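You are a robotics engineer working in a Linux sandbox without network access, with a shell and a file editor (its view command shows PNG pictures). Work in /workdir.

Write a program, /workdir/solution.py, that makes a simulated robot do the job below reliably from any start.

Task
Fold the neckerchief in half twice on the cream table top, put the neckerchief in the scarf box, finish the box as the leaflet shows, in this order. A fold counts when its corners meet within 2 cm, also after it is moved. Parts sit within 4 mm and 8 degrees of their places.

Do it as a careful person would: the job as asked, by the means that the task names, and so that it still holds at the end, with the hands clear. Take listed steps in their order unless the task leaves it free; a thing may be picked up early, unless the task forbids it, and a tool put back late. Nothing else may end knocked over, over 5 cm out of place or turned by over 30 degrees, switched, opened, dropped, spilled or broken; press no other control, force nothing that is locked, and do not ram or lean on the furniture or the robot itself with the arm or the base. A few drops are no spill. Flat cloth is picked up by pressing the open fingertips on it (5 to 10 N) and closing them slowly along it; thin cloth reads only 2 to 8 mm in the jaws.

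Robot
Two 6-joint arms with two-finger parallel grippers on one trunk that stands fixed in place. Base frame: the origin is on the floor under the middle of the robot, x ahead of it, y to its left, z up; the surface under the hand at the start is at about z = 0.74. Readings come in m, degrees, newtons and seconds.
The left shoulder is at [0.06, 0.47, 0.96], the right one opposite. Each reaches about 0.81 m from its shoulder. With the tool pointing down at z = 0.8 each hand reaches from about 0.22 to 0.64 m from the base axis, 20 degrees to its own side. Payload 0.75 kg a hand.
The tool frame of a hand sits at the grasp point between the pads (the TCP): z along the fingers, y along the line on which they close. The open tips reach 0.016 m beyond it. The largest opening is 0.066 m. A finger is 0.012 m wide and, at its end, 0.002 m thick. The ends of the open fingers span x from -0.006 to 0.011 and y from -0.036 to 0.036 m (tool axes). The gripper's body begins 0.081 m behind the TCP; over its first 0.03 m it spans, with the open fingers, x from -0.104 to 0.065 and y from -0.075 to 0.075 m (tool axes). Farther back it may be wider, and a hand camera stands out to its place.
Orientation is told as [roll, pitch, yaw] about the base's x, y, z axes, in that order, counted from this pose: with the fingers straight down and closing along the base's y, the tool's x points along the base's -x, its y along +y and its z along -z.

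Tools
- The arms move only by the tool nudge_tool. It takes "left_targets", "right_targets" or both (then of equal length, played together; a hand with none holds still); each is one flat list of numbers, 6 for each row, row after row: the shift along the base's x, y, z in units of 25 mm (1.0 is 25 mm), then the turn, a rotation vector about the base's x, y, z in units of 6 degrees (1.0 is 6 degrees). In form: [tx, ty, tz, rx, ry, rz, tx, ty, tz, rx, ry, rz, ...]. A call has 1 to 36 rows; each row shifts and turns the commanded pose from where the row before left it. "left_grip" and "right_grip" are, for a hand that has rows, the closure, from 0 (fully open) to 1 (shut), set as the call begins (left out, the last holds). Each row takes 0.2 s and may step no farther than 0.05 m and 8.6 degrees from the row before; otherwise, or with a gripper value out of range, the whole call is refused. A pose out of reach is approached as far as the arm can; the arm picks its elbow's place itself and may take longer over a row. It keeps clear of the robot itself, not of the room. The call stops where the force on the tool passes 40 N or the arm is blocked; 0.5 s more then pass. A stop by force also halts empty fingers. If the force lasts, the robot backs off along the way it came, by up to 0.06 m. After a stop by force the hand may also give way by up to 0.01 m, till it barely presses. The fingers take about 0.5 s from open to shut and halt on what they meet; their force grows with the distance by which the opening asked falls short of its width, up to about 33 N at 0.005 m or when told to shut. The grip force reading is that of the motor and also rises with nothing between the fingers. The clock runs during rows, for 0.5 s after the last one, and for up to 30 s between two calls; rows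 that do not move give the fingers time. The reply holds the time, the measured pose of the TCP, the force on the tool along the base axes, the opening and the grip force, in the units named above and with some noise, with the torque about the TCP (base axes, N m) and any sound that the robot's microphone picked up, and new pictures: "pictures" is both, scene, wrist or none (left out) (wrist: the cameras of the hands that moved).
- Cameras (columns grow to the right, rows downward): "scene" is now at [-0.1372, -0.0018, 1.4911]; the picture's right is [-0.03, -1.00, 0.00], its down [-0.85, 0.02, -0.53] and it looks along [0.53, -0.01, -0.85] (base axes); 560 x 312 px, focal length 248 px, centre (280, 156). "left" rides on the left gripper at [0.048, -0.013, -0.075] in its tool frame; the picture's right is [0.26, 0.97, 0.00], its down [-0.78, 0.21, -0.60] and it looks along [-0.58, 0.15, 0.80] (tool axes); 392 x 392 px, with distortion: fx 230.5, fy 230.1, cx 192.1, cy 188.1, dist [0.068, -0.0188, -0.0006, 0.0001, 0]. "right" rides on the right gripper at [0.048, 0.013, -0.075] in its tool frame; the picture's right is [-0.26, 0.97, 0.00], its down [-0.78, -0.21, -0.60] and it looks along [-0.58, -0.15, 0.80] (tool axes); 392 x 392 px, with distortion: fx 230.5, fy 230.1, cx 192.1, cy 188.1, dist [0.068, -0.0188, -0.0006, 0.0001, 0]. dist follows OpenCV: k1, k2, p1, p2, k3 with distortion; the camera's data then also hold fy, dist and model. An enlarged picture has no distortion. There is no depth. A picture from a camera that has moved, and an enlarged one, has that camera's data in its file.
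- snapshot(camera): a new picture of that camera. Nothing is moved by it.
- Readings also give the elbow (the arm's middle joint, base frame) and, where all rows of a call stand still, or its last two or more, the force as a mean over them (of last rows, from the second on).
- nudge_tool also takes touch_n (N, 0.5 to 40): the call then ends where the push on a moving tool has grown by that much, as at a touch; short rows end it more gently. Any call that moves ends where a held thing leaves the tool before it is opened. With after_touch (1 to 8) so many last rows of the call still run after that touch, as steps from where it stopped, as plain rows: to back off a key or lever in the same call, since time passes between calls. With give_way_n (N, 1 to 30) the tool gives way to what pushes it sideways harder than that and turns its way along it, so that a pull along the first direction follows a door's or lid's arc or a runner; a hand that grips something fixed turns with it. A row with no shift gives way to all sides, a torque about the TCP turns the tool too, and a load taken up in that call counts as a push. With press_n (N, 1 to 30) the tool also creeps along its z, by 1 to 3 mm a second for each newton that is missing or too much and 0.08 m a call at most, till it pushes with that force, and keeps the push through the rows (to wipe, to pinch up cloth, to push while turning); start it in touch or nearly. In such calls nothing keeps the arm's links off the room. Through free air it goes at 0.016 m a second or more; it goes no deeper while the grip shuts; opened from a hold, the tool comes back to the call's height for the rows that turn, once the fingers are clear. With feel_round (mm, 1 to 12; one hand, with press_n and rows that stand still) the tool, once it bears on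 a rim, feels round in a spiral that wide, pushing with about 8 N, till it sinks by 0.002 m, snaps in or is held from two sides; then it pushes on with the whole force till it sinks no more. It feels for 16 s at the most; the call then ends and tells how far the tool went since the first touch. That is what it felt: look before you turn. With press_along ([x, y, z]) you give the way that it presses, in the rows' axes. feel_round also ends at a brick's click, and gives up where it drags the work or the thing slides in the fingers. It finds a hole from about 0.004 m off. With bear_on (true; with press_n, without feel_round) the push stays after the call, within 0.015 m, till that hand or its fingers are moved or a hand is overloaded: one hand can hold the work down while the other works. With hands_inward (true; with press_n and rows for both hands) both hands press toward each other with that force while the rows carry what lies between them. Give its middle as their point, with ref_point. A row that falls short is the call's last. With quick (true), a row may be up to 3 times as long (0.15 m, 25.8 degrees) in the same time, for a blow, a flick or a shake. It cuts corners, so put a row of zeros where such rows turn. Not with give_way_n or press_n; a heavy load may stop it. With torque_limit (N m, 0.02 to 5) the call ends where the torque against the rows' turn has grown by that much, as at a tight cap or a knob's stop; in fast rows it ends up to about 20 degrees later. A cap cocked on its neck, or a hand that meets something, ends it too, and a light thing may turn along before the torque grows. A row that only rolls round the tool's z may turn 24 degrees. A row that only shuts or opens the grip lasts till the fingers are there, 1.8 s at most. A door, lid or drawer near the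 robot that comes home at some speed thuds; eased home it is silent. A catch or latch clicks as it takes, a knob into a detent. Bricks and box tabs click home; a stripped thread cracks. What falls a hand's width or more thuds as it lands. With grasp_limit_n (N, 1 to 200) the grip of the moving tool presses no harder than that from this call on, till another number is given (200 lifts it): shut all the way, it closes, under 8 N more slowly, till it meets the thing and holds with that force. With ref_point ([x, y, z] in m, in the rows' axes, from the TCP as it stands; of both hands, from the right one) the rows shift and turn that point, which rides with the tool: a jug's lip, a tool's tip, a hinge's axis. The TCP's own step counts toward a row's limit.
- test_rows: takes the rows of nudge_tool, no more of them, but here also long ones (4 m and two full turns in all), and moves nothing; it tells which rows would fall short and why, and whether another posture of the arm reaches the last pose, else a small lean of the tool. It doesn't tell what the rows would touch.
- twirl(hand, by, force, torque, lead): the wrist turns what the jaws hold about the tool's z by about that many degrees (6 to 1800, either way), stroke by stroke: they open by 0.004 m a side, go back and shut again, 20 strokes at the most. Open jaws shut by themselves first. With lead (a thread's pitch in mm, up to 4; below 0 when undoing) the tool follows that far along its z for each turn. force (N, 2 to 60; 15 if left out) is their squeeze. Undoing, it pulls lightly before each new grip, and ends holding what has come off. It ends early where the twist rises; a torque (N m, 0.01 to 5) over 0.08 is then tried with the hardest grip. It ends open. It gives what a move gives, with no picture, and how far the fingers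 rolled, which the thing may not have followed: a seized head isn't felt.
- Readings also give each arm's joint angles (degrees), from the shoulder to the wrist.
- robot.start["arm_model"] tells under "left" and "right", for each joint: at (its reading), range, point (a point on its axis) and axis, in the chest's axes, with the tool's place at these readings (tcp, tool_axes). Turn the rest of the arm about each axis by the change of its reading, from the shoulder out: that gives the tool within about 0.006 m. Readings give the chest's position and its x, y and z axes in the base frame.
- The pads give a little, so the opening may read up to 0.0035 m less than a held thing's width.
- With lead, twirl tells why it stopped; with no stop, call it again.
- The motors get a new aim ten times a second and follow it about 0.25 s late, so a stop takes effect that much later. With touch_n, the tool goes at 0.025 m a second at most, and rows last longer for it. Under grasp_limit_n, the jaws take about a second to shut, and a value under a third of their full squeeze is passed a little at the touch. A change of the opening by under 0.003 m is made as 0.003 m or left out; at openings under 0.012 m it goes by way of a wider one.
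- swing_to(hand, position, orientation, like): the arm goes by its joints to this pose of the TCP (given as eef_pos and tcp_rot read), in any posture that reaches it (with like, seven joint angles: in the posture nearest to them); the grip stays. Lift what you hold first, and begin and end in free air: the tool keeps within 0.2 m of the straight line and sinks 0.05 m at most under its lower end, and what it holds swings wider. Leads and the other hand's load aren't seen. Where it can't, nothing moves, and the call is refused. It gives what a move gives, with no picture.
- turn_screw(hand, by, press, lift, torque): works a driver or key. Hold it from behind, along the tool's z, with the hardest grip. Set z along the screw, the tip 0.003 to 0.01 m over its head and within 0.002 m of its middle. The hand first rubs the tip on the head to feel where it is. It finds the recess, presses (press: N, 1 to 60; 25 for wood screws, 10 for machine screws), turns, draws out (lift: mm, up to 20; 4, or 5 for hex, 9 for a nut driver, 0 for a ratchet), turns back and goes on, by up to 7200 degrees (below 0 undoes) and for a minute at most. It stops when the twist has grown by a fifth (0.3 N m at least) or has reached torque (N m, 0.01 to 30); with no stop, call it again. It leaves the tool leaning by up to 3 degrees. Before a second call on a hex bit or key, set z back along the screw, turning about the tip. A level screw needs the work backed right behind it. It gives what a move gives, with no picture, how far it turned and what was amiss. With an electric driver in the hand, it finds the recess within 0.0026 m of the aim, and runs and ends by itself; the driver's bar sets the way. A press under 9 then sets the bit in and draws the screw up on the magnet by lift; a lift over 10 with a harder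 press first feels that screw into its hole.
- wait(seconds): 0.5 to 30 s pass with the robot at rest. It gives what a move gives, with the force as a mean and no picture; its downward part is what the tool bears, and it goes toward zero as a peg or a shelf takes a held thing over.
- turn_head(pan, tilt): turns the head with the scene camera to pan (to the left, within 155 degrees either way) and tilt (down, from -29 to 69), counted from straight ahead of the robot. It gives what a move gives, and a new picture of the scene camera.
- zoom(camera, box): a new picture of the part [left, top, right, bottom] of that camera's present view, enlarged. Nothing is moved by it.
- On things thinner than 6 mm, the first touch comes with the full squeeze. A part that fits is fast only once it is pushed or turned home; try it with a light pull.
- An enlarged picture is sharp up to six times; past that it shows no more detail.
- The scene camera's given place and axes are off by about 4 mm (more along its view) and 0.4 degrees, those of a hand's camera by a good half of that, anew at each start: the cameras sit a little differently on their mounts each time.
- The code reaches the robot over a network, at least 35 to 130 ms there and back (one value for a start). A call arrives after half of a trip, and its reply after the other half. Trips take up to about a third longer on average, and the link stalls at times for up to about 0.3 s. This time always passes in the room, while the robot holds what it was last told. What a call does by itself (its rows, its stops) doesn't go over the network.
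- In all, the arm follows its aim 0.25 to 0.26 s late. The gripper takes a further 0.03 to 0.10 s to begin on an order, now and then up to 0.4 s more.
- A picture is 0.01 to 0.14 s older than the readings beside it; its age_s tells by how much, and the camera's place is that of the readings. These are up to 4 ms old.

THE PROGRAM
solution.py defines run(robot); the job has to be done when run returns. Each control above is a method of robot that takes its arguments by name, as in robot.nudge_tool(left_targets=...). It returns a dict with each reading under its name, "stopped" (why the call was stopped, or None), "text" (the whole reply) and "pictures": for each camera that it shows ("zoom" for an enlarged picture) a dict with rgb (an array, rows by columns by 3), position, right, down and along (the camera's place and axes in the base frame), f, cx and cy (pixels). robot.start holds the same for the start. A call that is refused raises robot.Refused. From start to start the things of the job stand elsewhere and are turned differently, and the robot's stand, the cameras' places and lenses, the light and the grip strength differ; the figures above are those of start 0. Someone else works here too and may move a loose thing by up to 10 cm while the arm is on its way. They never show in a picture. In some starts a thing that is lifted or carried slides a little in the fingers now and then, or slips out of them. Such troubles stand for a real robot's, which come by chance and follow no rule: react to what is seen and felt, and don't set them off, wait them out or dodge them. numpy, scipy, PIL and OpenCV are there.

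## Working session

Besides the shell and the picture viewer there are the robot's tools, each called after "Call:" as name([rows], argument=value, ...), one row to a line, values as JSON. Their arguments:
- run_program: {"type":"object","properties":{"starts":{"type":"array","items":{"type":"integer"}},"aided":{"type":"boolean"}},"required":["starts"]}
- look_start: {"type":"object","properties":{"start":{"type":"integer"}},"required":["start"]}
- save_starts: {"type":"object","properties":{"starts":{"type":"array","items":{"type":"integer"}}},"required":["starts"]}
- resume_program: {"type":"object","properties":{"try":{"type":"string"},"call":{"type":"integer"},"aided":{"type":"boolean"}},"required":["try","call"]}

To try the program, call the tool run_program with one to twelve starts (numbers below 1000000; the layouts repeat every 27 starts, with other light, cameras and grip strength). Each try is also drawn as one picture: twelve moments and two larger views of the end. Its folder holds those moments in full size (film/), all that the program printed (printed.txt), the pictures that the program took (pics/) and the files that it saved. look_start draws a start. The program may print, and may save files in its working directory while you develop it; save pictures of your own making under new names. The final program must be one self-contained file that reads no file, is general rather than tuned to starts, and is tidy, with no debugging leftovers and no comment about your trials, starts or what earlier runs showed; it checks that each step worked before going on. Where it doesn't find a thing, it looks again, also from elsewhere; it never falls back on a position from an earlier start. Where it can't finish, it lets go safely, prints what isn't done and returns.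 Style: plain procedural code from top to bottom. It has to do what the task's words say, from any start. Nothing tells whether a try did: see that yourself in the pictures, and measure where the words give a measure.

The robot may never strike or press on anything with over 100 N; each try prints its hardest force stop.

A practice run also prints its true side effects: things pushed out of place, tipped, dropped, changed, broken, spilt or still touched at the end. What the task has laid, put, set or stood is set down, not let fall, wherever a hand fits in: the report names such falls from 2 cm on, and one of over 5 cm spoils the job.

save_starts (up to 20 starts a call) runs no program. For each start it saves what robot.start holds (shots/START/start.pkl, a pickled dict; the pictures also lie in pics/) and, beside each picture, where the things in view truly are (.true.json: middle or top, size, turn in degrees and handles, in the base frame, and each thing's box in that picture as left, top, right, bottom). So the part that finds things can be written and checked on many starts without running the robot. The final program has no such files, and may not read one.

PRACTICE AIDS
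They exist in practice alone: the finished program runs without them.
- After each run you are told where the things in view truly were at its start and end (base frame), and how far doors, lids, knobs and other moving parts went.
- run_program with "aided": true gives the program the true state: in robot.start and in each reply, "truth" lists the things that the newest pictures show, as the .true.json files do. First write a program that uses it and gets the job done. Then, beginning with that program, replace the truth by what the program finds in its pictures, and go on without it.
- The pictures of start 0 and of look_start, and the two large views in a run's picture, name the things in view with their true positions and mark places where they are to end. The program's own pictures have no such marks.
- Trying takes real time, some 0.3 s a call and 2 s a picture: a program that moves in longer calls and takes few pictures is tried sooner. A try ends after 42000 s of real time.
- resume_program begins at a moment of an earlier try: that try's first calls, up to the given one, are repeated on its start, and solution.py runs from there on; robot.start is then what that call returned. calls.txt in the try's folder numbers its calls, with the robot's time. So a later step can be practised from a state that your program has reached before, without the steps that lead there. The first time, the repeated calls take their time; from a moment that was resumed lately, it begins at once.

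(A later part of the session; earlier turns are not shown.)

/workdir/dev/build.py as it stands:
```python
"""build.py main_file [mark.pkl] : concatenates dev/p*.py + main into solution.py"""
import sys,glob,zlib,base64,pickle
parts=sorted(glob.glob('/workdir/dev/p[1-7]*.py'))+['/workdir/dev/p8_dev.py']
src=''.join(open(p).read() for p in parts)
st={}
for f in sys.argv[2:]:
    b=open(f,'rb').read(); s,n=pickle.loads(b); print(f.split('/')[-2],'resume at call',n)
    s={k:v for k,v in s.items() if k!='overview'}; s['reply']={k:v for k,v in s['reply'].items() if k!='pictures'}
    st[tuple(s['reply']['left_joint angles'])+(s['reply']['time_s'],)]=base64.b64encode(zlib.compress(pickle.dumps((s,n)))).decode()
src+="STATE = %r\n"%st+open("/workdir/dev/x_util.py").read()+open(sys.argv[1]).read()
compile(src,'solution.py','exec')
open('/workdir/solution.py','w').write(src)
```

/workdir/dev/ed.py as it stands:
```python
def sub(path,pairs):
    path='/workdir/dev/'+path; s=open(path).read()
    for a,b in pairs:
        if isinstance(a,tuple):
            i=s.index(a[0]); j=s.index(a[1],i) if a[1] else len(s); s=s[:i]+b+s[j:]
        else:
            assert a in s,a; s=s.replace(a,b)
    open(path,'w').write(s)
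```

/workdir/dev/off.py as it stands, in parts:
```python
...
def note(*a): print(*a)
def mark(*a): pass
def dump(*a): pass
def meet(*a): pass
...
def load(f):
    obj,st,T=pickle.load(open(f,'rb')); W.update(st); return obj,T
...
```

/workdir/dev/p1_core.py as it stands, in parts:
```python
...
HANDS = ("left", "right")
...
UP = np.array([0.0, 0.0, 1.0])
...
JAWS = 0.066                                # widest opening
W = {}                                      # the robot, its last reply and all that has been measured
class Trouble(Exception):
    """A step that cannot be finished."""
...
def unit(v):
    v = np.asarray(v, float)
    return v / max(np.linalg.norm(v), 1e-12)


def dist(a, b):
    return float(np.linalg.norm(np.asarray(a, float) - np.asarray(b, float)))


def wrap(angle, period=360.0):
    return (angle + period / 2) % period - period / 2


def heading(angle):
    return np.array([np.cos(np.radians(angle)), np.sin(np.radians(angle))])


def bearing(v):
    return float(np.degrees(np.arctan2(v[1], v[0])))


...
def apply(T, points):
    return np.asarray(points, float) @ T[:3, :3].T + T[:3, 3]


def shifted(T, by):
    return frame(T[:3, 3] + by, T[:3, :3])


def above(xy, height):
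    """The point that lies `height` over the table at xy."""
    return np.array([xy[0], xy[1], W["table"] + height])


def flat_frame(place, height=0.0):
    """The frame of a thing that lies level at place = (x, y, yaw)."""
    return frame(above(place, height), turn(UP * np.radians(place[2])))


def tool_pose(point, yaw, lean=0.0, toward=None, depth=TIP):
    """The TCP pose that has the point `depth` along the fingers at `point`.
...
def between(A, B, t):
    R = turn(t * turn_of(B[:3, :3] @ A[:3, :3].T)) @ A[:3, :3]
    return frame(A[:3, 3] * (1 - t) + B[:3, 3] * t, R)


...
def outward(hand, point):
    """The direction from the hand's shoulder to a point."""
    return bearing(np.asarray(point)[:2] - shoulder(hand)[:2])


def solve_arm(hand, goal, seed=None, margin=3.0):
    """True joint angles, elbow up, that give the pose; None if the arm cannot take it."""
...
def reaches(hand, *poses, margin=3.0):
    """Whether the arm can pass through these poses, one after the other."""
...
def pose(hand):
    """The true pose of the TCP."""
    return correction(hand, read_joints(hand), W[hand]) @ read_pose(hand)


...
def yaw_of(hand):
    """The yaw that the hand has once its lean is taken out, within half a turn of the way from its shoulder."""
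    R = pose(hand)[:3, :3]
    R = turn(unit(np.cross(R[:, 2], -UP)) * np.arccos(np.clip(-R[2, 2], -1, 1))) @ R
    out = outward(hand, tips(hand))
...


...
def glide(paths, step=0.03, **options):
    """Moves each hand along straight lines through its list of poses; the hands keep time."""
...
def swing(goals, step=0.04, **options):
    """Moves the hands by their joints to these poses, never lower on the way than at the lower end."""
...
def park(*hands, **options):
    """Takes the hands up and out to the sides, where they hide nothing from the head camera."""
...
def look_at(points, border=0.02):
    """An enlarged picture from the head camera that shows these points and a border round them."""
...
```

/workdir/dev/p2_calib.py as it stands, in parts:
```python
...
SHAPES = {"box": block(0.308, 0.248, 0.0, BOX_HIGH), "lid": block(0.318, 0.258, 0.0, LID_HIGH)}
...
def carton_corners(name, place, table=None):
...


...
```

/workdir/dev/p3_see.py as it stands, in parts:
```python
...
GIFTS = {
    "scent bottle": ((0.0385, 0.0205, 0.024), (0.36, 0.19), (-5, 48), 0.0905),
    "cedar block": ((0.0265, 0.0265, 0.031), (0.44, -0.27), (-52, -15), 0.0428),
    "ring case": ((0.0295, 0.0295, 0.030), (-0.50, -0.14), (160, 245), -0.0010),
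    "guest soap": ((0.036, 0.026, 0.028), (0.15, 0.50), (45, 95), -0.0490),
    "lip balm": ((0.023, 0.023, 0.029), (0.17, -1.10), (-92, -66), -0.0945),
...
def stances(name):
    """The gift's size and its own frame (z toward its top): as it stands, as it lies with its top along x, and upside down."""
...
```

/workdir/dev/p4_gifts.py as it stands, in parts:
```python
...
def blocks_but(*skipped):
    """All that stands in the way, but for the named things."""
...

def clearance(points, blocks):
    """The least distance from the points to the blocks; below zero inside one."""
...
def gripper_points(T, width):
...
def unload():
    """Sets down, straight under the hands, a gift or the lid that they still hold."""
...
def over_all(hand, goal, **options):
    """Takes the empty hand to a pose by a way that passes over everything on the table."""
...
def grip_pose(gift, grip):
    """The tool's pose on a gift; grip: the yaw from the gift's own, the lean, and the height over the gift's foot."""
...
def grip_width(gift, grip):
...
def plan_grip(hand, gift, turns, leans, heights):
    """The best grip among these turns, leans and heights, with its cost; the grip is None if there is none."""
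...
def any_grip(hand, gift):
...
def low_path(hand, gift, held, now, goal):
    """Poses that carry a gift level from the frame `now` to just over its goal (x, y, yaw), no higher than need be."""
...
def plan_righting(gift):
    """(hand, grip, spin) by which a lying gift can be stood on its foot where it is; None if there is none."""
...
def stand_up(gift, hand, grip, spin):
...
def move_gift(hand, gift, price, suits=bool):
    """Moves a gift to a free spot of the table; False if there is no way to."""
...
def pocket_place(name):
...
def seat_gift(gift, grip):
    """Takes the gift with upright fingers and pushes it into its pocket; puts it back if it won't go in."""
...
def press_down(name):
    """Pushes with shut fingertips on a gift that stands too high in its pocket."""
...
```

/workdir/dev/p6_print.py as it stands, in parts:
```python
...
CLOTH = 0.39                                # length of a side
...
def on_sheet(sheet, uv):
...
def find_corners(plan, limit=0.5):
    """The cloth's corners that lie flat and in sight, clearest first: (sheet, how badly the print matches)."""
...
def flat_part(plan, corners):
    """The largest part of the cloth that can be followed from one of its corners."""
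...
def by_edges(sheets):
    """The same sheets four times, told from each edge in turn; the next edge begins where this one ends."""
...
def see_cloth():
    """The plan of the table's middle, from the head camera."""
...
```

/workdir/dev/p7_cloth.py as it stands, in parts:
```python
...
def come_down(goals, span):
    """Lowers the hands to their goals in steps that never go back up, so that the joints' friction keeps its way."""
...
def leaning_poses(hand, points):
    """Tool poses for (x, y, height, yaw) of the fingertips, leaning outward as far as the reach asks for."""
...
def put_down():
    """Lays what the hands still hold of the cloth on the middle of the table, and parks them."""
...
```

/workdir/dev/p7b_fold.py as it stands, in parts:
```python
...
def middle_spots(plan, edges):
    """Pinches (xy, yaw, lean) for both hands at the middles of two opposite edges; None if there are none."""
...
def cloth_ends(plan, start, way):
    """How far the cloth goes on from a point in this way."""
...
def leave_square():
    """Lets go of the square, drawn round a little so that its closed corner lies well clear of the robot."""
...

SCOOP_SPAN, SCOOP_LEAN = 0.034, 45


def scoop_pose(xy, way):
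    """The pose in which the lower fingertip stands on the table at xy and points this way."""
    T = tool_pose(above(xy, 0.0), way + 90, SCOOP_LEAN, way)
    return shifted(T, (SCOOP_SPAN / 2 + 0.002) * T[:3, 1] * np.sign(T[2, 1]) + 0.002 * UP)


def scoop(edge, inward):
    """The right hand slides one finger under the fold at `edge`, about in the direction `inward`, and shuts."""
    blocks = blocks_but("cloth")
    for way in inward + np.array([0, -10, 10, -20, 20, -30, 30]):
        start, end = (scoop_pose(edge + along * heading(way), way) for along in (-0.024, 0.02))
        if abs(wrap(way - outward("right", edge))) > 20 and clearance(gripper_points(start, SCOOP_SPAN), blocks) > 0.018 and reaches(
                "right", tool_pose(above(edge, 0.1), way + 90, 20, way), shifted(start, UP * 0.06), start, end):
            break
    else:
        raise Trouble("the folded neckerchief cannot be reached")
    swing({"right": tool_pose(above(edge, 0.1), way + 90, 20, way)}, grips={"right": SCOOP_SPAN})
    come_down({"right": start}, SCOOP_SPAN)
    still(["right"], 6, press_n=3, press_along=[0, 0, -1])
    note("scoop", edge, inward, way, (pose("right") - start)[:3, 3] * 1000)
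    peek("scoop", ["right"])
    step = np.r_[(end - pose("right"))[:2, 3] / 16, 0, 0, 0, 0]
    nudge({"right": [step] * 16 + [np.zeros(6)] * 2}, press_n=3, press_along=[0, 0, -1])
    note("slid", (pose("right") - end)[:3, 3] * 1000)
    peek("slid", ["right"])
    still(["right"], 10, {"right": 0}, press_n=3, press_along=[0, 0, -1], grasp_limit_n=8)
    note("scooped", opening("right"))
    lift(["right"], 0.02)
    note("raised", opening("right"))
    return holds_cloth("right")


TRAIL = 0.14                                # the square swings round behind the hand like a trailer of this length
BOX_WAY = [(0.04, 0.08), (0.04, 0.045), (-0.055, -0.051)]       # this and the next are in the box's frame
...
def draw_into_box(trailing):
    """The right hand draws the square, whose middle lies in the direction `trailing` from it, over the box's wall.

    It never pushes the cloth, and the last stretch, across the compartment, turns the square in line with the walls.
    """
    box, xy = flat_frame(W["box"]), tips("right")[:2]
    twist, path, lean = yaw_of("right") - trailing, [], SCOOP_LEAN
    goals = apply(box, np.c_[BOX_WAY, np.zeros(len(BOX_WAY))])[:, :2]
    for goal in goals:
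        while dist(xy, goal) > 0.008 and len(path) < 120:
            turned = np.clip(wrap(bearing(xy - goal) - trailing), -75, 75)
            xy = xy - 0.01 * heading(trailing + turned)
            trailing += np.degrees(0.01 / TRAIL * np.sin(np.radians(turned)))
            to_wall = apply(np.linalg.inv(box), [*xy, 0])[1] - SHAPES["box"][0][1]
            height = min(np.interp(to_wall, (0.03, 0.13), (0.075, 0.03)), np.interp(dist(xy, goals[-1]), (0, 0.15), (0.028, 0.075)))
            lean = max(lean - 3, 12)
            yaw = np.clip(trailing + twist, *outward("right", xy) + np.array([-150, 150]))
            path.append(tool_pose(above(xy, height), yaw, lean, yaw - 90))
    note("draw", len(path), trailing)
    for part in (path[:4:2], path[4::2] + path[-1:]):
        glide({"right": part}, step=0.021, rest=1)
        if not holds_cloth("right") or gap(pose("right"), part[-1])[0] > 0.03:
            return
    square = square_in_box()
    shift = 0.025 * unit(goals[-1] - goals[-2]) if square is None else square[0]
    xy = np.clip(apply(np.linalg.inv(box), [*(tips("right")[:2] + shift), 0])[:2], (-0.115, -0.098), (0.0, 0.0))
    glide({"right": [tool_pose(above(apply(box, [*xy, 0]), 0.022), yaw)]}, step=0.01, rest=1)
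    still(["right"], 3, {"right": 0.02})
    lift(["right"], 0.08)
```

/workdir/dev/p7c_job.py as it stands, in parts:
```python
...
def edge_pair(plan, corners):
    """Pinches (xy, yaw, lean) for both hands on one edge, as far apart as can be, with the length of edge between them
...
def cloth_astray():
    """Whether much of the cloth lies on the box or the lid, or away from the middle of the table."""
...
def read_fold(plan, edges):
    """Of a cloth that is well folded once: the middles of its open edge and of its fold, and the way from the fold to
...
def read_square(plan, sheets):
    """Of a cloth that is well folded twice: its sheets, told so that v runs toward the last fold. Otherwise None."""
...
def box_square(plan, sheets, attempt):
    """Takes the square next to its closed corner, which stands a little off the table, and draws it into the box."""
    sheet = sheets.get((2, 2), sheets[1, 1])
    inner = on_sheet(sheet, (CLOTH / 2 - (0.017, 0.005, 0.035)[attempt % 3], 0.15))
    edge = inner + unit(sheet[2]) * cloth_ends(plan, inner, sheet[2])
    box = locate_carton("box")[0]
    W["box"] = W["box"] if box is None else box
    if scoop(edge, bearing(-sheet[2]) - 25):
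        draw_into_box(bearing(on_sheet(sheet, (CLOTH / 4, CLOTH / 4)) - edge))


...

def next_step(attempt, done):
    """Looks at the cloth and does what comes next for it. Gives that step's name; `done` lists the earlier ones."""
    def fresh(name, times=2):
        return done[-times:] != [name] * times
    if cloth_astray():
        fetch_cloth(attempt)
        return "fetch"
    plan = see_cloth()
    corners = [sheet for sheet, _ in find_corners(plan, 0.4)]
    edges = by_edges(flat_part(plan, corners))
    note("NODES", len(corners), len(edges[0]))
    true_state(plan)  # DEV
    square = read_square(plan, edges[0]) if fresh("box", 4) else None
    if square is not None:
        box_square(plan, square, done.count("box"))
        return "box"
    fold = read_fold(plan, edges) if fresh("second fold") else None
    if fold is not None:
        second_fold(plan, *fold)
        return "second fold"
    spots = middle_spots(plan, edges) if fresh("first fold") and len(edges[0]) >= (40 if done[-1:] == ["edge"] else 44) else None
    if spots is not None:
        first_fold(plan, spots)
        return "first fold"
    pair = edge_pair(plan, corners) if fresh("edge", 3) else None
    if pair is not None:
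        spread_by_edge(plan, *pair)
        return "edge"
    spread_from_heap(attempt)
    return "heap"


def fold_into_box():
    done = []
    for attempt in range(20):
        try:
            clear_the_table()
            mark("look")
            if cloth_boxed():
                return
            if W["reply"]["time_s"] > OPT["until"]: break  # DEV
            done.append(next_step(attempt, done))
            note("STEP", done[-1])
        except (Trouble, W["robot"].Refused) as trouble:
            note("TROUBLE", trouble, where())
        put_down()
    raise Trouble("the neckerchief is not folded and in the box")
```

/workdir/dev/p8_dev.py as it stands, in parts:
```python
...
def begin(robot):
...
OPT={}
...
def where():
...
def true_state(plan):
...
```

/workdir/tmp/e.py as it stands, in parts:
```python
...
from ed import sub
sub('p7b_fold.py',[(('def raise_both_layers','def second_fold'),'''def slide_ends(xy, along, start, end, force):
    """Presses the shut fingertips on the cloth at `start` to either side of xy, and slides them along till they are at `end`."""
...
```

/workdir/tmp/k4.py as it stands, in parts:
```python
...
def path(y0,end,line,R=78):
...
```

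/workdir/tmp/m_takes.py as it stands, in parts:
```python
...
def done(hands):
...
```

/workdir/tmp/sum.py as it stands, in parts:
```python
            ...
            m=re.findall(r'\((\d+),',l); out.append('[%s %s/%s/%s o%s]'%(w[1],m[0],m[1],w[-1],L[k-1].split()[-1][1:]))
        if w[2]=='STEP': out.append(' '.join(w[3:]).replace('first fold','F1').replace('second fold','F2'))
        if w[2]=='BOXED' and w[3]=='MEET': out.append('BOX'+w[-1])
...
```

```bash
cd /workdir; cat > dev/m_x.py <<'EOF'
OPT.update(until=9950)
DROP={'scent bottle':(.55,.03),'ring case':(.88,0.),'lip balm':(.5,.025)}
_carry=carry_gift
def carry_gift(hand,gift,held,goal):
    n=gift['name']
    if n in DROP and dist(goal[:2],pocket_place(n)[:2])<.01:
        share,up=DROP.pop(n); path=low_path(hand,gift,held,pose(hand)@held,goal); k=int(len(path)*share)
        glide({hand:[shifted(T,UP*up) for T in path[:k-2]]},step=.021)
        glide({hand:[shifted(T,UP*up) for T in path[k-2:k+2]]},step=.021,grips={hand:.06}); note('DROPPED',n); return False
    return _carry(hand,gift,held,goal)
def run(robot):
    V=[]
    def stage(f,*a):
        try: f(*a); note('DONE',f.__name__,*a); return True
        except Exception as e:
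            note('EXC',f.__name__,repr(e)[:200],where())
    begin(robot)
    stage(leave_square); stage(put_down)
    if stage(fold_into_box):
        mark('gifts')
        stage(pack_gifts)
        park(*HANDS); V.append(look_at(carton_corners('box',W['box']),.02)); meet('END'); mark('lid')
        stage(close_box); park(*HANDS)
    dump('x',V)
EOF
cat > dev/m_t.py <<'EOF'
def run(robot):
    begin(robot)
    try:
        leave_square(); park(*HANDS)
        globals()['square_in_box']=lambda:None
        if scoop(np.array([.33,-.10]),20): draw_into_box(45)
        park(*HANDS); W['cloth']=np.zeros((0,2)); W['gifts']={}
        g=dict(name='scent bottle',size=stances('scent bottle')[1][0],place=np.array([.36,-.12,135.]),height=0.,lying=True)
        def take(hand,gift,grip):
            T=grip_pose(gift,grip); over_all(hand,shifted(T,-.06*T[:3,2]),grips={hand:JAWS}); glide({hand:[T]},grips={hand:grip_width(gift,grip)}); return np.linalg.inv(pose(hand))@flat_frame(gift['place'],gift['height'])
        globals()['take_gift']=take
        w=plan_righting(g); print(w); stand_up(g,*w); park(*HANDS)
        g['place']=np.array([.33,-.02,50.]); print(move_gift('right',g,lambda xy:5*dist(xy,(.36,W['box'][1]+.3)),plan_righting)); park(*HANDS)
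        g=dict(name='ring case',size=GIFTS['ring case'][0],place=np.array([*(W['box'][:2]+[.05,.09]),20.]),height=.011,lying=False)
        print(any_grip('right',g),move_gift('right',g,lambda xy:5*dist(xy,(.42,W['box'][1]+.22)))); park(*HANDS)
        g=dict(g,place=np.array([.42,W['box'][1]+.22,10.]),height=0.); grip=plan_grip('right',g,(0,90,180,270),[0],[.017])[0]; seat_gift(g,grip); park(*HANDS)
        for n in GIFTS: press_down(n); park(*HANDS)
        print('ok')
    except Exception as e: note('EXC',repr(e),where())
EOF
M=$(ls runs/095_start6/mark_318*); python3 dev/build.py dev/m_t.py $M; time python3 dev/mock.py $M; grep -E "move|draw|set down|sunk|pressed down" tmp/mock/log.txt | cut -c1-160
```

```text
095_start6 resume at call 318
('right', (0, -39, 0.009), 0)
True
((270, 0, 0.01), np.float64(0.575205240009231)) True
ok
ok
549 #338 draw 48 65.482597664981
549 #356 set down [-0.028 -0.019 -7.016]
549 #360 move right scent bottle [ 0.33 -0.02 50.  ] (0, 0, 0.01) [ 0.36  -0.177 45.   ]
549 #370 set down [-0.025 -0.025 -6.997]
549 #374 move right ring case [ 0.436 -0.393 20.   ] (270, 0, 0.01) [  0.42   -0.257 135.   ]
549 #384 set down [-0.03  -0.018 -6.997]
549 #405 sunk [-0.034  0.002 -1.986] [ 0.  0. -0.] [-1.8, -1.2, -4.9] 0.0295
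549 #421 pressed down scent bottle [-0.033 -0.006 -4.985]
549 #436 pressed down cedar block [-0.034 -0.002 -4.985]
549 #451 pressed down ring case [-0.034  0.001 -4.985]
549 #466 pressed down guest soap [-0.033  0.005 -4.986]
549 #481 pressed down lip balm [-0.032  0.008 -4.986]
real	0m7.371s
user	0m5.400s
sys	0m0.129s
```

```bash
cd /workdir; M=$(ls runs/095_start6/mark_318*); python3 dev/build.py dev/m_x.py $M
```

```text
095_start6 resume at call 318
```

Call:
resume_program(try="095_start6", call=318, aided=true)

```text
start 6: the program ran to its end; ended at 705 s after 220 calls; force stops 0; side effects: none; picture: runs/102_start6/film.png
truly, at the start (base frame, m): neckerchief middle [0.38, -0.123, 0.76], its own corners [[0.414, -0.033, 0.741], [0.317, -0.112, 0.741], [0.322, -0.271, 0.741], [0.467, -0.089, 0.741]], 22% lying open; cream table top top [0.56, -0.1, 0.74], turned -90.0 degrees; scarf box top [0.359, -0.485, 0.744], turned -90.0 degrees; scarf box lid middle [0.367, 0.352, 0.766], turned -171.0 degrees; scent bottle middle [0.558, 0.107, 0.756], turned -157.0 degrees; cedar block middle [0.614, -0.121, 0.755], turned -166.0 degrees; ring case middle [0.555, 0.393, 0.755], turned 146.0 degrees; guest soap middle [0.604, -0.235, 0.754], turned 100.0 degrees; lip balm middle [0.582, -0.404, 0.754], turned 137.0 degrees; scarf box middle [0.39, -0.485, 0.76], turned -90.0 degrees; leaflet middle [0.778, -0.477, 0.873], turned -95.0 degrees
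truly, at the end (base frame, m): neckerchief middle [0.442, -0.074, 0.742], its own corners [[0.557, -0.006, 0.742], [0.555, -0.008, 0.744], [0.547, -0.001, 0.741], [0.552, 0.003, 0.742]], 27% lying open; cream table top top [0.56, -0.1, 0.74], turned -90.0 degrees; scarf box top [0.357, -0.486, 0.744], turned -90.0 degrees; scarf box lid middle [0.367, 0.352, 0.766], turned -171.0 degrees; scent bottle middle [0.565, 0.297, 0.756], turned -89.0 degrees; cedar block middle [0.381, -0.68, 0.755], turned 135.0 degrees; ring case middle [0.555, 0.393, 0.755], turned 146.0 degrees; guest soap middle [0.458, -0.682, 0.754], turned 45.0 degrees; lip balm middle [0.537, -0.681, 0.754], turned 45.0 degrees; scarf box middle [0.388, -0.486, 0.76], turned -90.0 degrees
```

```bash
cd /workdir; cut -c1-190 runs/102_start6/log.txt | grep -v "  sink" | head -120; grep "  sink" runs/102_start6/log.txt | head -16
```

```text
549 #318 resumed 318 ['stopped', 'text', 'time_s', 'left_eef_pos', 'left_tcp_rot', 'left_ft_force']
558 #324 DONE leave_square
565 #326 DONE put_down
565 #331 MARK look 331
565 #332 NODES 1 9
565 #333 STATE [ 0.589 -0.01   0.742  0.585 -0.013  0.744  0.581 -0.003  0.741  0.586 -0.001  0.742] 0.27
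565 #333 STATE MEET [(5, 1, 0), (5, 3, 2)] max 12
565 #333 TWICE [-1.87   7.754 -2.251 -9.282] 0.25543721236028927
580 #343 down [array([-0.246, -0.187,  2.502])]
582 #344 scoop [ 0.342 -0.079] 35.99907607592313 15.999076075923128 [0.114 0.181 1.147]
586 #345 slid [-4.1    0.658  1.248]
592 #346 scooped 0.0035
593 #347 raised 0.003
593 #347 draw 50 64.21167402800648
594 #348 TROUBLE the right arm cannot follow its path glide<draw_into_box<box_square<next_step<fold_into_box
602 #356 MARK look 356
602 #357 NODES 1 9
602 #358 STATE [ 0.573 -0.007  0.742  0.571 -0.009  0.744  0.564 -0.002  0.741  0.569  0.002  0.742] 0.27
602 #358 STATE MEET [(3, 1, 0), (6, 3, 2)] max 11
602 #358 TWICE [ -3.266   7.113  -4.47  -11.695] 0.2571992110453649
617 #368 down [array([1.662, 0.82 , 4.074])]
618 #369 scoop [ 0.339 -0.115] 44.43308522618851 14.43308522618851 [1.695 0.82  1.092]
623 #370 slid [-2.452 -0.824  1.315]
629 #371 scooped 0.0035
630 #372 raised 0.0032
630 #372 draw 47 64.14184557500208
631 #373 TROUBLE the right arm cannot follow its path glide<draw_into_box<box_square<next_step<fold_into_box
639 #381 MARK look 381
639 #382 NODES 1 9
639 #383 STATE [ 0.557 -0.006  0.742  0.555 -0.008  0.744  0.547 -0.001  0.741  0.552  0.003  0.742] 0.27
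639 #383 STATE MEET [(3, 1, 0), (6, 3, 2)] max 12
639 #383 TWICE [-2.297  7.154 -4.536 -8.024] 0.25811965811965815
639 #385 TROUBLE the folded neckerchief cannot be reached scoop<box_square<next_step<fold_into_box
639 #390 MARK look 390
639 #391 NODES 1 9
639 #392 STATE [ 0.557 -0.006  0.742  0.555 -0.008  0.744  0.547 -0.001  0.741  0.552  0.003  0.742] 0.27
639 #392 STATE MEET [(3, 1, 0), (6, 3, 2)] max 12
639 #392 TWICE [-2.324  7.096 -4.5   -7.976] 0.25817225509533204
639 #394 TROUBLE the folded neckerchief cannot be reached scoop<box_square<next_step<fold_into_box
639 #399 MARK look 399
639 #400 NODES 1 9
639 #401 STATE [ 0.557 -0.006  0.742  0.555 -0.008  0.744  0.547 -0.001  0.741  0.552  0.003  0.742] 0.27
639 #401 STATE MEET [(3, 1, 0), (6, 3, 2)] max 12
639 #401 TWICE [-2.316  7.064 -4.566 -7.98 ] 0.25814595660749506
639 #403 TROUBLE the folded neckerchief cannot be reached scoop<box_square<next_step<fold_into_box
639 #408 MARK look 408
639 #409 NODES 1 9
639 #410 STATE [ 0.557 -0.006  0.742  0.555 -0.008  0.744  0.547 -0.001  0.741  0.552  0.003  0.742] 0.27
639 #410 STATE MEET [(3, 1, 0), (6, 3, 2)] max 12
639 #410 TWICE [-2.303  7.115 -4.577 -7.976] 0.25819855358316895
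639 #412 TROUBLE the folded neckerchief cannot be reached scoop<box_square<next_step<fold_into_box
639 #417 MARK look 417
639 #418 NODES 1 9
639 #419 STATE [ 0.557 -0.006  0.742  0.555 -0.008  0.744  0.547 -0.001  0.741  0.552  0.003  0.742] 0.27
639 #419 STATE MEET [(3, 1, 0), (6, 3, 2)] max 12
639 #419 TWICE [-2.314  7.073 -4.536 -7.975] 0.25819855358316895
639 #421 TROUBLE the folded neckerchief cannot be reached scoop<box_square<next_step<fold_into_box
639 #426 MARK look 426
639 #427 NODES 1 9
639 #428 STATE [ 0.557 -0.006  0.742  0.555 -0.008  0.744  0.547 -0.001  0.741  0.552  0.003  0.742] 0.27
639 #428 STATE MEET [(3, 1, 0), (6, 3, 2)] max 12
639 #428 TWICE [-2.318  7.117 -4.516 -7.974] 0.25825115055884285
639 #430 TROUBLE the folded neckerchief cannot be reached scoop<box_square<next_step<fold_into_box
639 #435 MARK look 435
639 #436 NODES 1 9
639 #437 STATE [ 0.557 -0.006  0.742  0.555 -0.008  0.744  0.547 -0.001  0.741  0.552  0.003  0.742] 0.27
639 #437 STATE MEET [(3, 1, 0), (6, 3, 2)] max 12
639 #437 TWICE [-2.275  7.015 -4.523 -7.98 ] 0.25817225509533204
639 #439 TROUBLE the folded neckerchief cannot be reached scoop<box_square<next_step<fold_into_box
639 #444 MARK look 444
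639 #445 NODES 1 9
639 #446 STATE [ 0.557 -0.006  0.742  0.555 -0.008  0.744  0.547 -0.001  0.741  0.552  0.003  0.742] 0.27
639 #446 STATE MEET [(3, 1, 0), (6, 3, 2)] max 12
639 #446 TWICE [ -2.263   7.128  -4.552 -11.976] 0.25817225509533204
639 #448 TROUBLE the folded neckerchief cannot be reached scoop<box_square<next_step<fold_into_box
639 #453 MARK look 453
639 #454 NODES 1 9
639 #455 STATE [ 0.557 -0.006  0.742  0.555 -0.008  0.744  0.547 -0.001  0.741  0.552  0.003  0.742] 0.27
639 #455 STATE MEET [(3, 1, 0), (6, 3, 2)] max 12
639 #455 TWICE [-2.175  7.223 -4.55  -7.974] 0.25817225509533204
639 #457 TROUBLE the folded neckerchief cannot be reached scoop<box_square<next_step<fold_into_box
639 #462 MARK look 462
639 #463 NODES 1 9
639 #464 STATE [ 0.557 -0.006  0.742  0.555 -0.008  0.744  0.547 -0.001  0.741  0.552  0.003  0.742] 0.27
639 #464 STATE MEET [(3, 1, 0), (6, 3, 2)] max 12
639 #464 TWICE [-2.299  7.149 -4.55  -7.955] 0.25819855358316895
639 #466 TROUBLE the folded neckerchief cannot be reached scoop<box_square<next_step<fold_into_box
639 #471 MARK look 471
639 #472 NODES 1 9
639 #473 STATE [ 0.557 -0.006  0.742  0.555 -0.008  0.744  0.547 -0.001  0.741  0.552  0.003  0.742] 0.27
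639 #473 STATE MEET [(3, 1, 0), (6, 3, 2)] max 12
639 #473 TWICE [-2.319  7.117 -4.501 -7.981] 0.25825115055884285
639 #475 TROUBLE the folded neckerchief cannot be reached scoop<box_square<next_step<fold_into_box
639 #480 MARK look 480
639 #481 NODES 1 9
639 #482 STATE [ 0.557 -0.006  0.742  0.555 -0.008  0.744  0.547 -0.001  0.741  0.552  0.003  0.742] 0.27
639 #482 STATE MEET [(3, 1, 0), (6, 3, 2)] max 12
639 #482 TWICE [-2.252  7.131 -4.556 -7.971] 0.25814595660749506
639 #484 TROUBLE the folded neckerchief cannot be reached scoop<box_square<next_step<fold_into_box
639 #489 MARK look 489
639 #490 NODES 1 9
639 #491 STATE [ 0.557 -0.006  0.742  0.555 -0.008  0.744  0.547 -0.001  0.741  0.552  0.003  0.742] 0.27
639 #491 STATE MEET [(3, 1, 0), (6, 3, 2)] max 12
639 #491 TWICE [-2.297  7.069 -4.556 -7.978] 0.25819855358316895
639 #493 TROUBLE the folded neckerchief cannot be reached scoop<box_square<next_step<fold_into_box
639 #498 MARK look 498
639 #499 NODES 1 9
639 #500 STATE [ 0.557 -0.006  0.742  0.555 -0.008  0.744  0.547 -0.001  0.741  0.552  0.003  0.742] 0.27
639 #500 STATE MEET [(3, 1, 0), (6, 3, 2)] max 12
639 #500 TWICE [-2.267  7.07  -4.537 -7.977] 0.25819855358316895
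639 #502 TROUBLE the folded neckerchief cannot be reached scoop<box_square<next_step<fold_into_box
639 #507 MARK look 507
639 #508 NODES 1 9
639 #509 STATE [ 0.557 -0.006  0.742  0.555 -0.008  0.744  0.547 -0.001  0.741  0.552  0.003  0.742] 0.27
639 #509 STATE MEET [(3, 1, 0), (6, 3, 2)] max 12
639 #509 TWICE [-2.256  7.133 -4.539 -7.975] 0.25811965811965815
639 #511 TROUBLE the folded neckerchief cannot be reached scoop<box_square<next_step<fold_into_box
639 #516 MARK look 516
639 #517 NODES 1 9
639 #518 STATE [ 0.557 -0.006  0.742  0.555 -0.008  0.744  0.547 -0.001  0.741  0.552  0.003  0.742] 0.27
```

```bash
cd /workdir; cat > tmp/dr.py <<'EOF'
import sys; sys.path.insert(0,'dev')
import off
from off import *
load(glob.glob('runs/102_start6/333_state.pkl')[0])
def path_of(xy,way,trailing):
    box=flat_frame(W['box']); twist,path,lean=way+90-trailing,[],SCOOP_LEAN
    goals = apply(box, np.c_[BOX_WAY, np.zeros(len(BOX_WAY))])[:, :2]
    for goal in goals:
        while dist(xy, goal) > 0.008 and len(path) < 120:
            turned = np.clip(wrap(bearing(xy - goal) - trailing), -75, 75)
            xy = xy - 0.01 * heading(trailing + turned)
            trailing += np.degrees(0.01 / TRAIL * np.sin(np.radians(turned)))
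            to_wall = apply(np.linalg.inv(box), [*xy, 0])[1] - SHAPES["box"][0][1]
            height = min(np.interp(to_wall, (0.03, 0.13), (0.075, 0.03)), np.interp(dist(xy, goals[-1]), (0, 0.15), (0.028, 0.075)))
            lean = max(lean - 3, 12)
            yaw = np.clip(trailing + twist, *outward("right", xy) + np.array([-150, 150]))
            path.append((tool_pose(above(xy, height), yaw, lean, yaw - 90),xy,yaw,lean,trailing))
    return path
e=np.array([.342,-.079]); T=scoop_pose(e+.02*heading(16),16); q=solve_arm('right',T); print(np.degrees(q).round(), np.degrees(W['right']['range']).T.round())
for T,xy,yaw,lean,tr in path_of(e+.016*heading(16),16,bearing(np.array([.475,-.075])-e))[::2]:
    q2=solve_arm('right',T,q,-40); print(xy,round(yaw),lean,round(tr),None if q2 is None else np.degrees(q2).round()); q=q if q2 is None else q2
EOF
python3 tmp/dr.py; python3 tmp/states.py 3 0.8 102_6:333,358,383
```

```text
[ 66.  39. 109. -90.  33.  40.] [[-175. -104.    2. -175. -105. -175.]
 [ 175.   70.  178.  175.  126.  175.]]
[ 0.355 -0.084] 110 42 6 [ 66.  33. 115. -89.  29.  36.]
[ 0.353 -0.104] 118 36 14 [ 61.  28. 119. -87.  19.  24.]
[ 0.353 -0.124] 126 30 21 [ 55.  26. 121. -63.  11. -11.]
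[ 0.356 -0.144] 134 24 29 [ 50.  24. 120. -13.  12. -72.]
[ 0.361 -0.163] 142 18 37 [  45.   24.  118.    5.   20. -100.]
[ 0.366 -0.183] 149 12 45 [  42.   25.  115.    7.   29. -112.]
[ 0.371 -0.202] 156 12 52 [  39.   24.  116.   11.   30. -126.]
[ 0.376 -0.221] 162 12 58 [  35.   23.  118.   14.   30. -139.]
[ 0.382 -0.24 ] 168 12 64 [  31.   22.  118.   16.   32. -150.]
[ 0.387 -0.26 ] 173 12 69 [  28.   21.  118.   17.   35. -159.]
[ 0.392 -0.279] 178 12 74 [  25.   19.  118.   17.   38. -167.]
[ 0.397 -0.298] 177 12 78 [  21.   18.  119.   17.   40. -168.]
[ 0.402 -0.318] 174 12 82 [  18.   16.  120.   16.   41. -168.]
[ 0.408 -0.337] 171 12 85 [  15.   15.  120.   16.   42. -167.]
[ 0.413 -0.356] 168 12 87 [  12.   14.  120.   16.   41. -168.]
[ 0.418 -0.376] 165 12 90 [   9.   14.  120.   16.   41. -168.]
[ 0.423 -0.395] 162 12 92 [   6.   14.  120.   16.   41. -168.]
[ 0.424 -0.415] 159 12 92 [   3.   14.  121.   16.   41. -168.]
[ 0.425 -0.435] 155 12 92 [  -1.   14.  121.   16.   40. -168.]
[ 0.412 -0.45 ] 153 12 87 [  -3.   13.  125.   17.   38. -170.]
[ 0.398 -0.464] 151 12 81 [  -6.   12.  128.   18.   36. -171.]
[ 0.384 -0.479] 148 12 77 [  -9.   12.  132.   19.   34. -173.]
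[ 0.371 -0.493] 146 12 73 [ -12.   11.  135.   21.   32. -175.]
[ 0.357 -0.508] 143 12 69 [ -15.   11.  137.   22.   29. -177.]
[ 0.343 -0.522] 140 12 66 [ -19.   10.  140.   24.   27. -180.]
```

View /workdir/tmp/a.png

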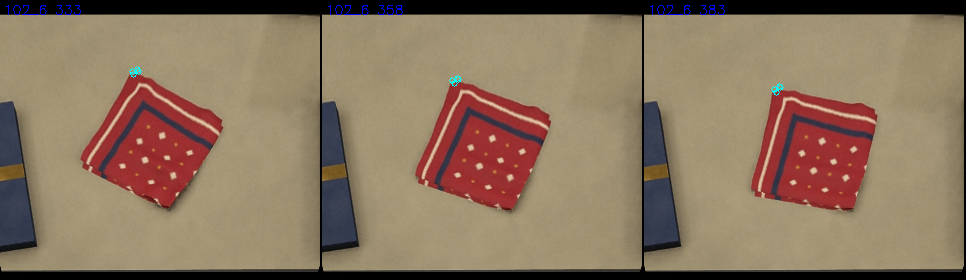

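```bash
cd /workdir; cat > tmp/dr.py <<'EOF'
import sys; sys.path.insert(0,'dev')
import off
from off import *
load(glob.glob('runs/102_start6/333_state.pkl')[0]); W['gifts']={}
blocks=blocks_but('cloth')
ways=range(-40,121,10); print('            ',*['%4d'%w for w in ways])
for x in (.30,.33,.36,.40):
  for y in (-.15,-.08,0,.05):
    e=np.array([x,y]); o=[]
    for way in ways:
        start,end=(scoop_pose(e+a*heading(way),way) for a in (-.024,.02)); over=tool_pose(above(e,.1),way+90,20,way)
        q=solve_arm('right',over); s='o'
        if q is not None:
            P=[over,shifted(start,UP*.04),start,end,tool_pose(above(e,.03),way+90,0)]; Q=[]
            for A,B in zip(P,P[1:]):
                for t in (.25,.5,.75,1):
                    q=None if q is None else solve_arm('right',between(A,B,t),q,-.1); Q.append(q)
            s='x' if q is None else '%d'%np.degrees(np.array(Q)[:,4].min())
        if clearance(gripper_points(start,SCOOP_SPAN),blocks)<.018: s+='P'
        o.append('%4s'%s)
    print('%.2f %5.2f %2d'%(x,y,outward('right',e)),*o)
EOF
python3 tmp/dr.py; grep -h -E "scoop |draw " runs/10[01]_*/log.txt
```

```text
              -40  -30  -20  -10    0   10   20   30   40   50   60   70   80   90  100  110  120
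0.30 -0.15 53  44P  43P  41P  36P  31P  26P  21P  16P  11P   xP   xP   xP   xP    x    x    o    o
0.30 -0.08 58  51P  51P  49P  45P  39P  33P  27P  20P  13P   6P -26P   xP   xP    x    x    x    o
0.30  0.00 62   xP  63P  61P  56P  50P  42P  34P  27P  20P  12P   xP   xP   xP    x    x    x    x
0.30  0.05 65   xP   xP  72P  66P  57P  49P  40P  31P  22P  14P   6P   xP   xP    x    x    x    x
0.33 -0.15 49   46   44   41   36   31   26  20P  14P   9P -32P   xP   xP    x    x    x    o    o
0.33 -0.08 55   54   53   50   45   39   32  25P  18P  11P   4P   xP   xP    x    x    x    x    o
0.33  0.00 60    x   65   63   57   49   41  34P  26P  18P  10P -14P   xP    x    x    x    x    x
0.33  0.05 62    o    x    x   66   57   48  38P  29P  20P  11P   3P   xP    x    x    x    x    x
0.36 -0.15 46   48   46   42   37   31   25   18   12    6  -29    x    x    x    x    x    o    o
0.36 -0.08 52   56   55   51   45   38   31   24   17   10  -21    x    x    x    x    x    x    o
0.36  0.00 57    x   68   64   57   49   41   32   24   16    8  -12    x    x    x    x    x    x
0.36  0.05 60    o    o    x   67   56   46   37   27   18    9    x    x    x    x    x    x    x
0.40 -0.15 43   51   48   43   37   30   23   16    9    2    x    x    x    x    x    x    o    o
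0.40 -0.08 48   60   58   52   45   38   30   23   16    8  -18    x    x    x    x    x    x    o
0.40  0.00 54    x    x   66   57   48   39   30   21   13    4    x    x    x    x    x    x    x
0.40  0.05 56    o    o    o    x    x    x    x    x    x    x    x    x    x    x    x    x    x
580 #337 scoop [ 0.343 -0.078] 36.29435321011192 16.29435321011192 [0.411 2.081 1.302]
592 #342 draw 64 50.60233866192173
580 #337 scoop [ 0.343 -0.078] 36.20455969169767 16.204559691697668 [-0.693  2.224  1.308]
590 #340 draw 57 59.25941361543856
```

```bash
cd /workdir; cat > tmp/e3.py <<'EOF'
import sys; sys.path.insert(0,'/workdir/dev')
from ed import sub
sub('p7b_fold.py',[
(("def scoop(edge","    come_down({\"right\": start}"),'''def scoop(target, inward):
    """The right hand slides one finger under the cloth as far as `target`, about in the direction `inward`, and shuts."""
    blocks = blocks_but("cloth")
    for way in inward + np.array([0, -10, 10, -20, 20, -30, 30, -40]):
        over = tool_pose(above(target - 0.02 * heading(way), 0.1), way + 90, 20, way)
        start, end = scoop_pose(target - 0.044 * heading(way), way), scoop_pose(target, way)
        if (outward("right", target) - way > 20 and clearance(gripper_points(start, SCOOP_SPAN), blocks) > 0.018
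                and reaches("right", over) and reaches("right", over, shifted(start, UP * 0.06), start, end, margin=-0.1)):
            break
    else:
        raise Trouble("the folded neckerchief cannot be reached")
    swing({"right": over}, grips={"right": SCOOP_SPAN})
'''),
('note("scoop", edge, inward','note("scoop", target, inward'),
('''    twist, path, lean = yaw_of("right") - trailing, [], SCOOP_LEAN
''','''    twist, path = yaw_of("right") - trailing, [(*xy, 0.03, yaw_of("right"))]
'''),
('''            lean = max(lean - 3, 12)
            yaw = np.clip(trailing + twist, *outward("right", xy) + np.array([-150, 150]))
            path.append(tool_pose(above(xy, height), yaw, lean, yaw - 90))
''','''            yaw = np.clip(trailing + twist, *outward("right", xy) + np.array([-155, 155]))
            path.append((*xy, height, yaw))
    path = leaning_poses("right", path[1::2] + path[-1:])
'''),
('twist, path = yaw_of("right") - trailing, [(*xy, 0.03, yaw_of("right"))]','twist, path = yaw_of("right") - trailing, []'),
("for part in (path[:4:2], path[4::2] + path[-1:]):","for part in (path[:1], path[1:]):"),
("(-0.115, -0.098), (0.0, 0.0))","(-0.1, -0.098), (0.0, 0.0))"),
])
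sub('p7c_job.py',[
(("    inner = on_sheet(sheet, (CLOTH / 2 - (0.017","    box = locate_carton"),'''    inner = on_sheet(sheet, (CLOTH / 2 - (0.031, 0.019, 0.049)[attempt % 3], 0.15))
    target = inner + unit(sheet[2]) * (cloth_ends(plan, inner, sheet[2]) - 0.014)
'''),
('''    if scoop(edge, bearing(-sheet[2]) - 25):
        draw_into_box(bearing(on_sheet(sheet, (CLOTH / 4, CLOTH / 4)) - edge))''','''    if scoop(target, bearing(-sheet[1] - sheet[2])):
        draw_into_box(bearing(on_sheet(sheet, (CLOTH / 4, CLOTH / 4)) - target))'''),
(("def next_step(","def fold_into_box"),'''def next_step(attempt, done):
    """Looks at the cloth and gives what comes next for it: a function and its arguments. `done` lists the earlier steps."""
    def fresh(step, times=2):
        return done[-times:] != [step] * times
    if cloth_astray():
        return fetch_cloth, attempt
    plan = see_cloth()
    corners = [sheet for sheet, _ in find_corners(plan, 0.4)]
    edges = by_edges(flat_part(plan, corners))
    note("NODES", len(corners), len(edges[0]))
    true_state(plan)  # DEV
    square = read_square(plan, edges[0]) if fresh(box_square, 4) else None
    if square is not None:
        return box_square, plan, square, done.count(box_square)
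    fold = read_fold(plan, edges) if fresh(second_fold) else None
    if fold is not None:
        return second_fold, plan, *fold
    spots = middle_spots(plan, edges) if fresh(first_fold) and len(edges[0]) >= (40 if done[-1:] == [spread_by_edge] else 44) else None
    if spots is not None:
        return first_fold, plan, spots
    pair = edge_pair(plan, corners) if fresh(spread_by_edge, 3) else None
    if pair is not None:
        return spread_by_edge, plan, *pair
    return spread_from_heap, attempt


'''),
('''            done.append(next_step(attempt, done))
            note("STEP", done[-1])
''','''            step, *arguments = next_step(attempt, done)
            done.append(step)
            note("STEP", step.__name__)
            step(*arguments)
'''),
('''            note("TROUBLE", trouble, where())
        put_down()''','''            note("TROUBLE", trouble, where())
            unload()
        put_down()'''),
])
EOF
python3 tmp/e3.py; sed -i "s/out.append(' '.join(w\[3:\]).replace('first fold','F1').replace('second fold','F2'))/out.append(w[3].replace('first_fold','F1').replace('second_fold','F2').replace('spread_by_','').replace('spread_from_',''))/" tmp/sum.py
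cat > dev/m_t.py <<'EOF'
def run(robot):
    begin(robot)
    try:
        leave_square(); park(*HANDS)
        globals()['square_in_box']=lambda:None
        for b in ((.387,-.382),(.39,-.485),(.459,-.439)):
          W['box'][:2]=b
          for t,d in (((.36,-.075),16),((.345,-.135),35),((.35,.0),25),((.37,-.1),-5)):
            if scoop(np.array(t),d): draw_into_box(d-10)
            park(*HANDS)
        print('ok')
    except Exception as e: note('EXC',repr(e),where())
EOF
M=$(ls runs/095_start6/mark_318*); python3 dev/build.py dev/m_t.py $M; time python3 dev/mock.py $M; grep -E "scoop |draw" tmp/mock/log.txt | cut -c1-70
```

```text
095_start6 resume at call 318
EXC Trouble('the folded neckerchief cannot be reached') scoop<run

549 #335 scoop [ 0.36  -0.075] 16 16 [-0.018 -0.015  2.992]
549 #338 draw 21 61.78604752403464
real	0m1.377s
user	0m1.035s
sys	0m0.040s
```

```bash
cd /workdir; cat > tmp/e3.py <<'EOF'
import sys; sys.path.insert(0,'/workdir/dev')
from ed import sub
sub('p7b_fold.py',[
("SCOOP_SPAN, SCOOP_LEAN = 0.034, 45","SCOOP_SPAN = 0.034"),
("def scoop_pose(xy, way):","def scoop_pose(xy, way, lean):"),
("way + 90, SCOOP_LEAN, way)","way + 90, lean, way)"),
("    for way in inward + np.array([0, -10, 10, -20, 20, -30, 30, -40]):\n","    for lean, way in ((lean, inward + by) for lean in (45, 35) for by in (0, -10, 10, -20, 20, -30, 30, -40)):\n"),
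("scoop_pose(target - 0.044 * heading(way), way), scoop_pose(target, way)","scoop_pose(target - 0.044 * heading(way), way, lean), scoop_pose(target, way, lean)"),
('note("scoop", target, inward, way,','note("scoop", target, inward, way, lean,'),
])
EOF
python3 tmp/e3.py; M=$(ls runs/095_start6/mark_318*); python3 dev/build.py dev/m_t.py $M; time python3 dev/mock.py $M; grep -E "scoop |draw" tmp/mock/log.txt | cut -c1-50 | paste - -
```

```text
095_start6 resume at call 318
ok
ok
549 #335 scoop [ 0.36  -0.075] 16 16 45 [-0.018 -0	549 #338 draw 21 61.78604752403464
549 #354 scoop [ 0.345 -0.135] 35 15 35 [-0.  0.  	549 #357 draw 18 61.514574435647944
549 #373 scoop [0.35 0.  ] 25 5 45 [-0.009 -0.018 	549 #376 draw 25 63.64705959150918
549 #392 scoop [ 0.37 -0.1 ] -5 -5 45 [-0.013 -0.0	549 #395 draw 20 58.348180802002155
549 #411 scoop [ 0.36  -0.075] 16 16 45 [-0.018 -0	549 #414 draw 26 63.44994780943524
549 #430 scoop [ 0.345 -0.135] 35 15 35 [-0.  0.  	549 #433 draw 23 64.49057896320203
549 #449 scoop [0.35 0.  ] 25 5 45 [-0.009 -0.018 	549 #452 draw 30 65.03886467944344
549 #469 scoop [ 0.37 -0.1 ] -5 -5 45 [-0.013 -0.0	549 #472 draw 25 63.42294214002189
549 #488 scoop [ 0.36  -0.075] 16 16 45 [-0.018 -0	549 #491 draw 25 67.67844316859528
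549 #507 scoop [ 0.345 -0.135] 35 15 35 [-0.  0.  	549 #510 draw 22 69.8652523393512
549 #526 scoop [0.35 0.  ] 25 5 45 [-0.009 -0.018 	549 #529 draw 28 69.06907996427418
549 #546 scoop [ 0.37 -0.1 ] -5 -5 45 [-0.013 -0.0	549 #549 draw 25 68.61826309457406
real	0m3.629s
user	0m3.524s
sys	0m0.057s
```

```bash
cd /workdir; M=$(ls runs/095_start6/mark_318*); python3 dev/build.py dev/m_x.py $M
```

```text
095_start6 resume at call 318
```

Call:
resume_program(try="095_start6", call=318, aided=true)

```text
start 6: the program ran to its end; ended at 1246 s after 557 calls; force stops 0; side effects: none; picture: runs/103_start6/film.png
truly, at the start (base frame, m): neckerchief middle [0.38, -0.123, 0.76], its own corners [[0.414, -0.033, 0.741], [0.317, -0.112, 0.741], [0.322, -0.271, 0.741], [0.467, -0.089, 0.741]], 22% lying open; cream table top top [0.56, -0.1, 0.74], turned -90.0 degrees; scarf box top [0.359, -0.485, 0.744], turned -90.0 degrees; scarf box lid middle [0.367, 0.352, 0.766], turned -171.0 degrees; scent bottle middle [0.558, 0.107, 0.756], turned -157.0 degrees; cedar block middle [0.614, -0.121, 0.755], turned -166.0 degrees; ring case middle [0.555, 0.393, 0.755], turned 146.0 degrees; guest soap middle [0.604, -0.235, 0.754], turned 100.0 degrees; lip balm middle [0.582, -0.404, 0.754], turned 137.0 degrees; scarf box middle [0.39, -0.485, 0.76], turned -90.0 degrees; leaflet middle [0.778, -0.477, 0.873], turned -95.0 degrees
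truly, at the end (base frame, m): cream table top top [0.56, -0.1, 0.74], turned -90.0 degrees; scarf box top [0.354, -0.489, 0.744], turned -90.0 degrees; scarf box lid middle [0.383, -0.488, 0.786], turned 90.0 degrees; scarf box middle [0.384, -0.489, 0.76], turned -90.0 degrees
```

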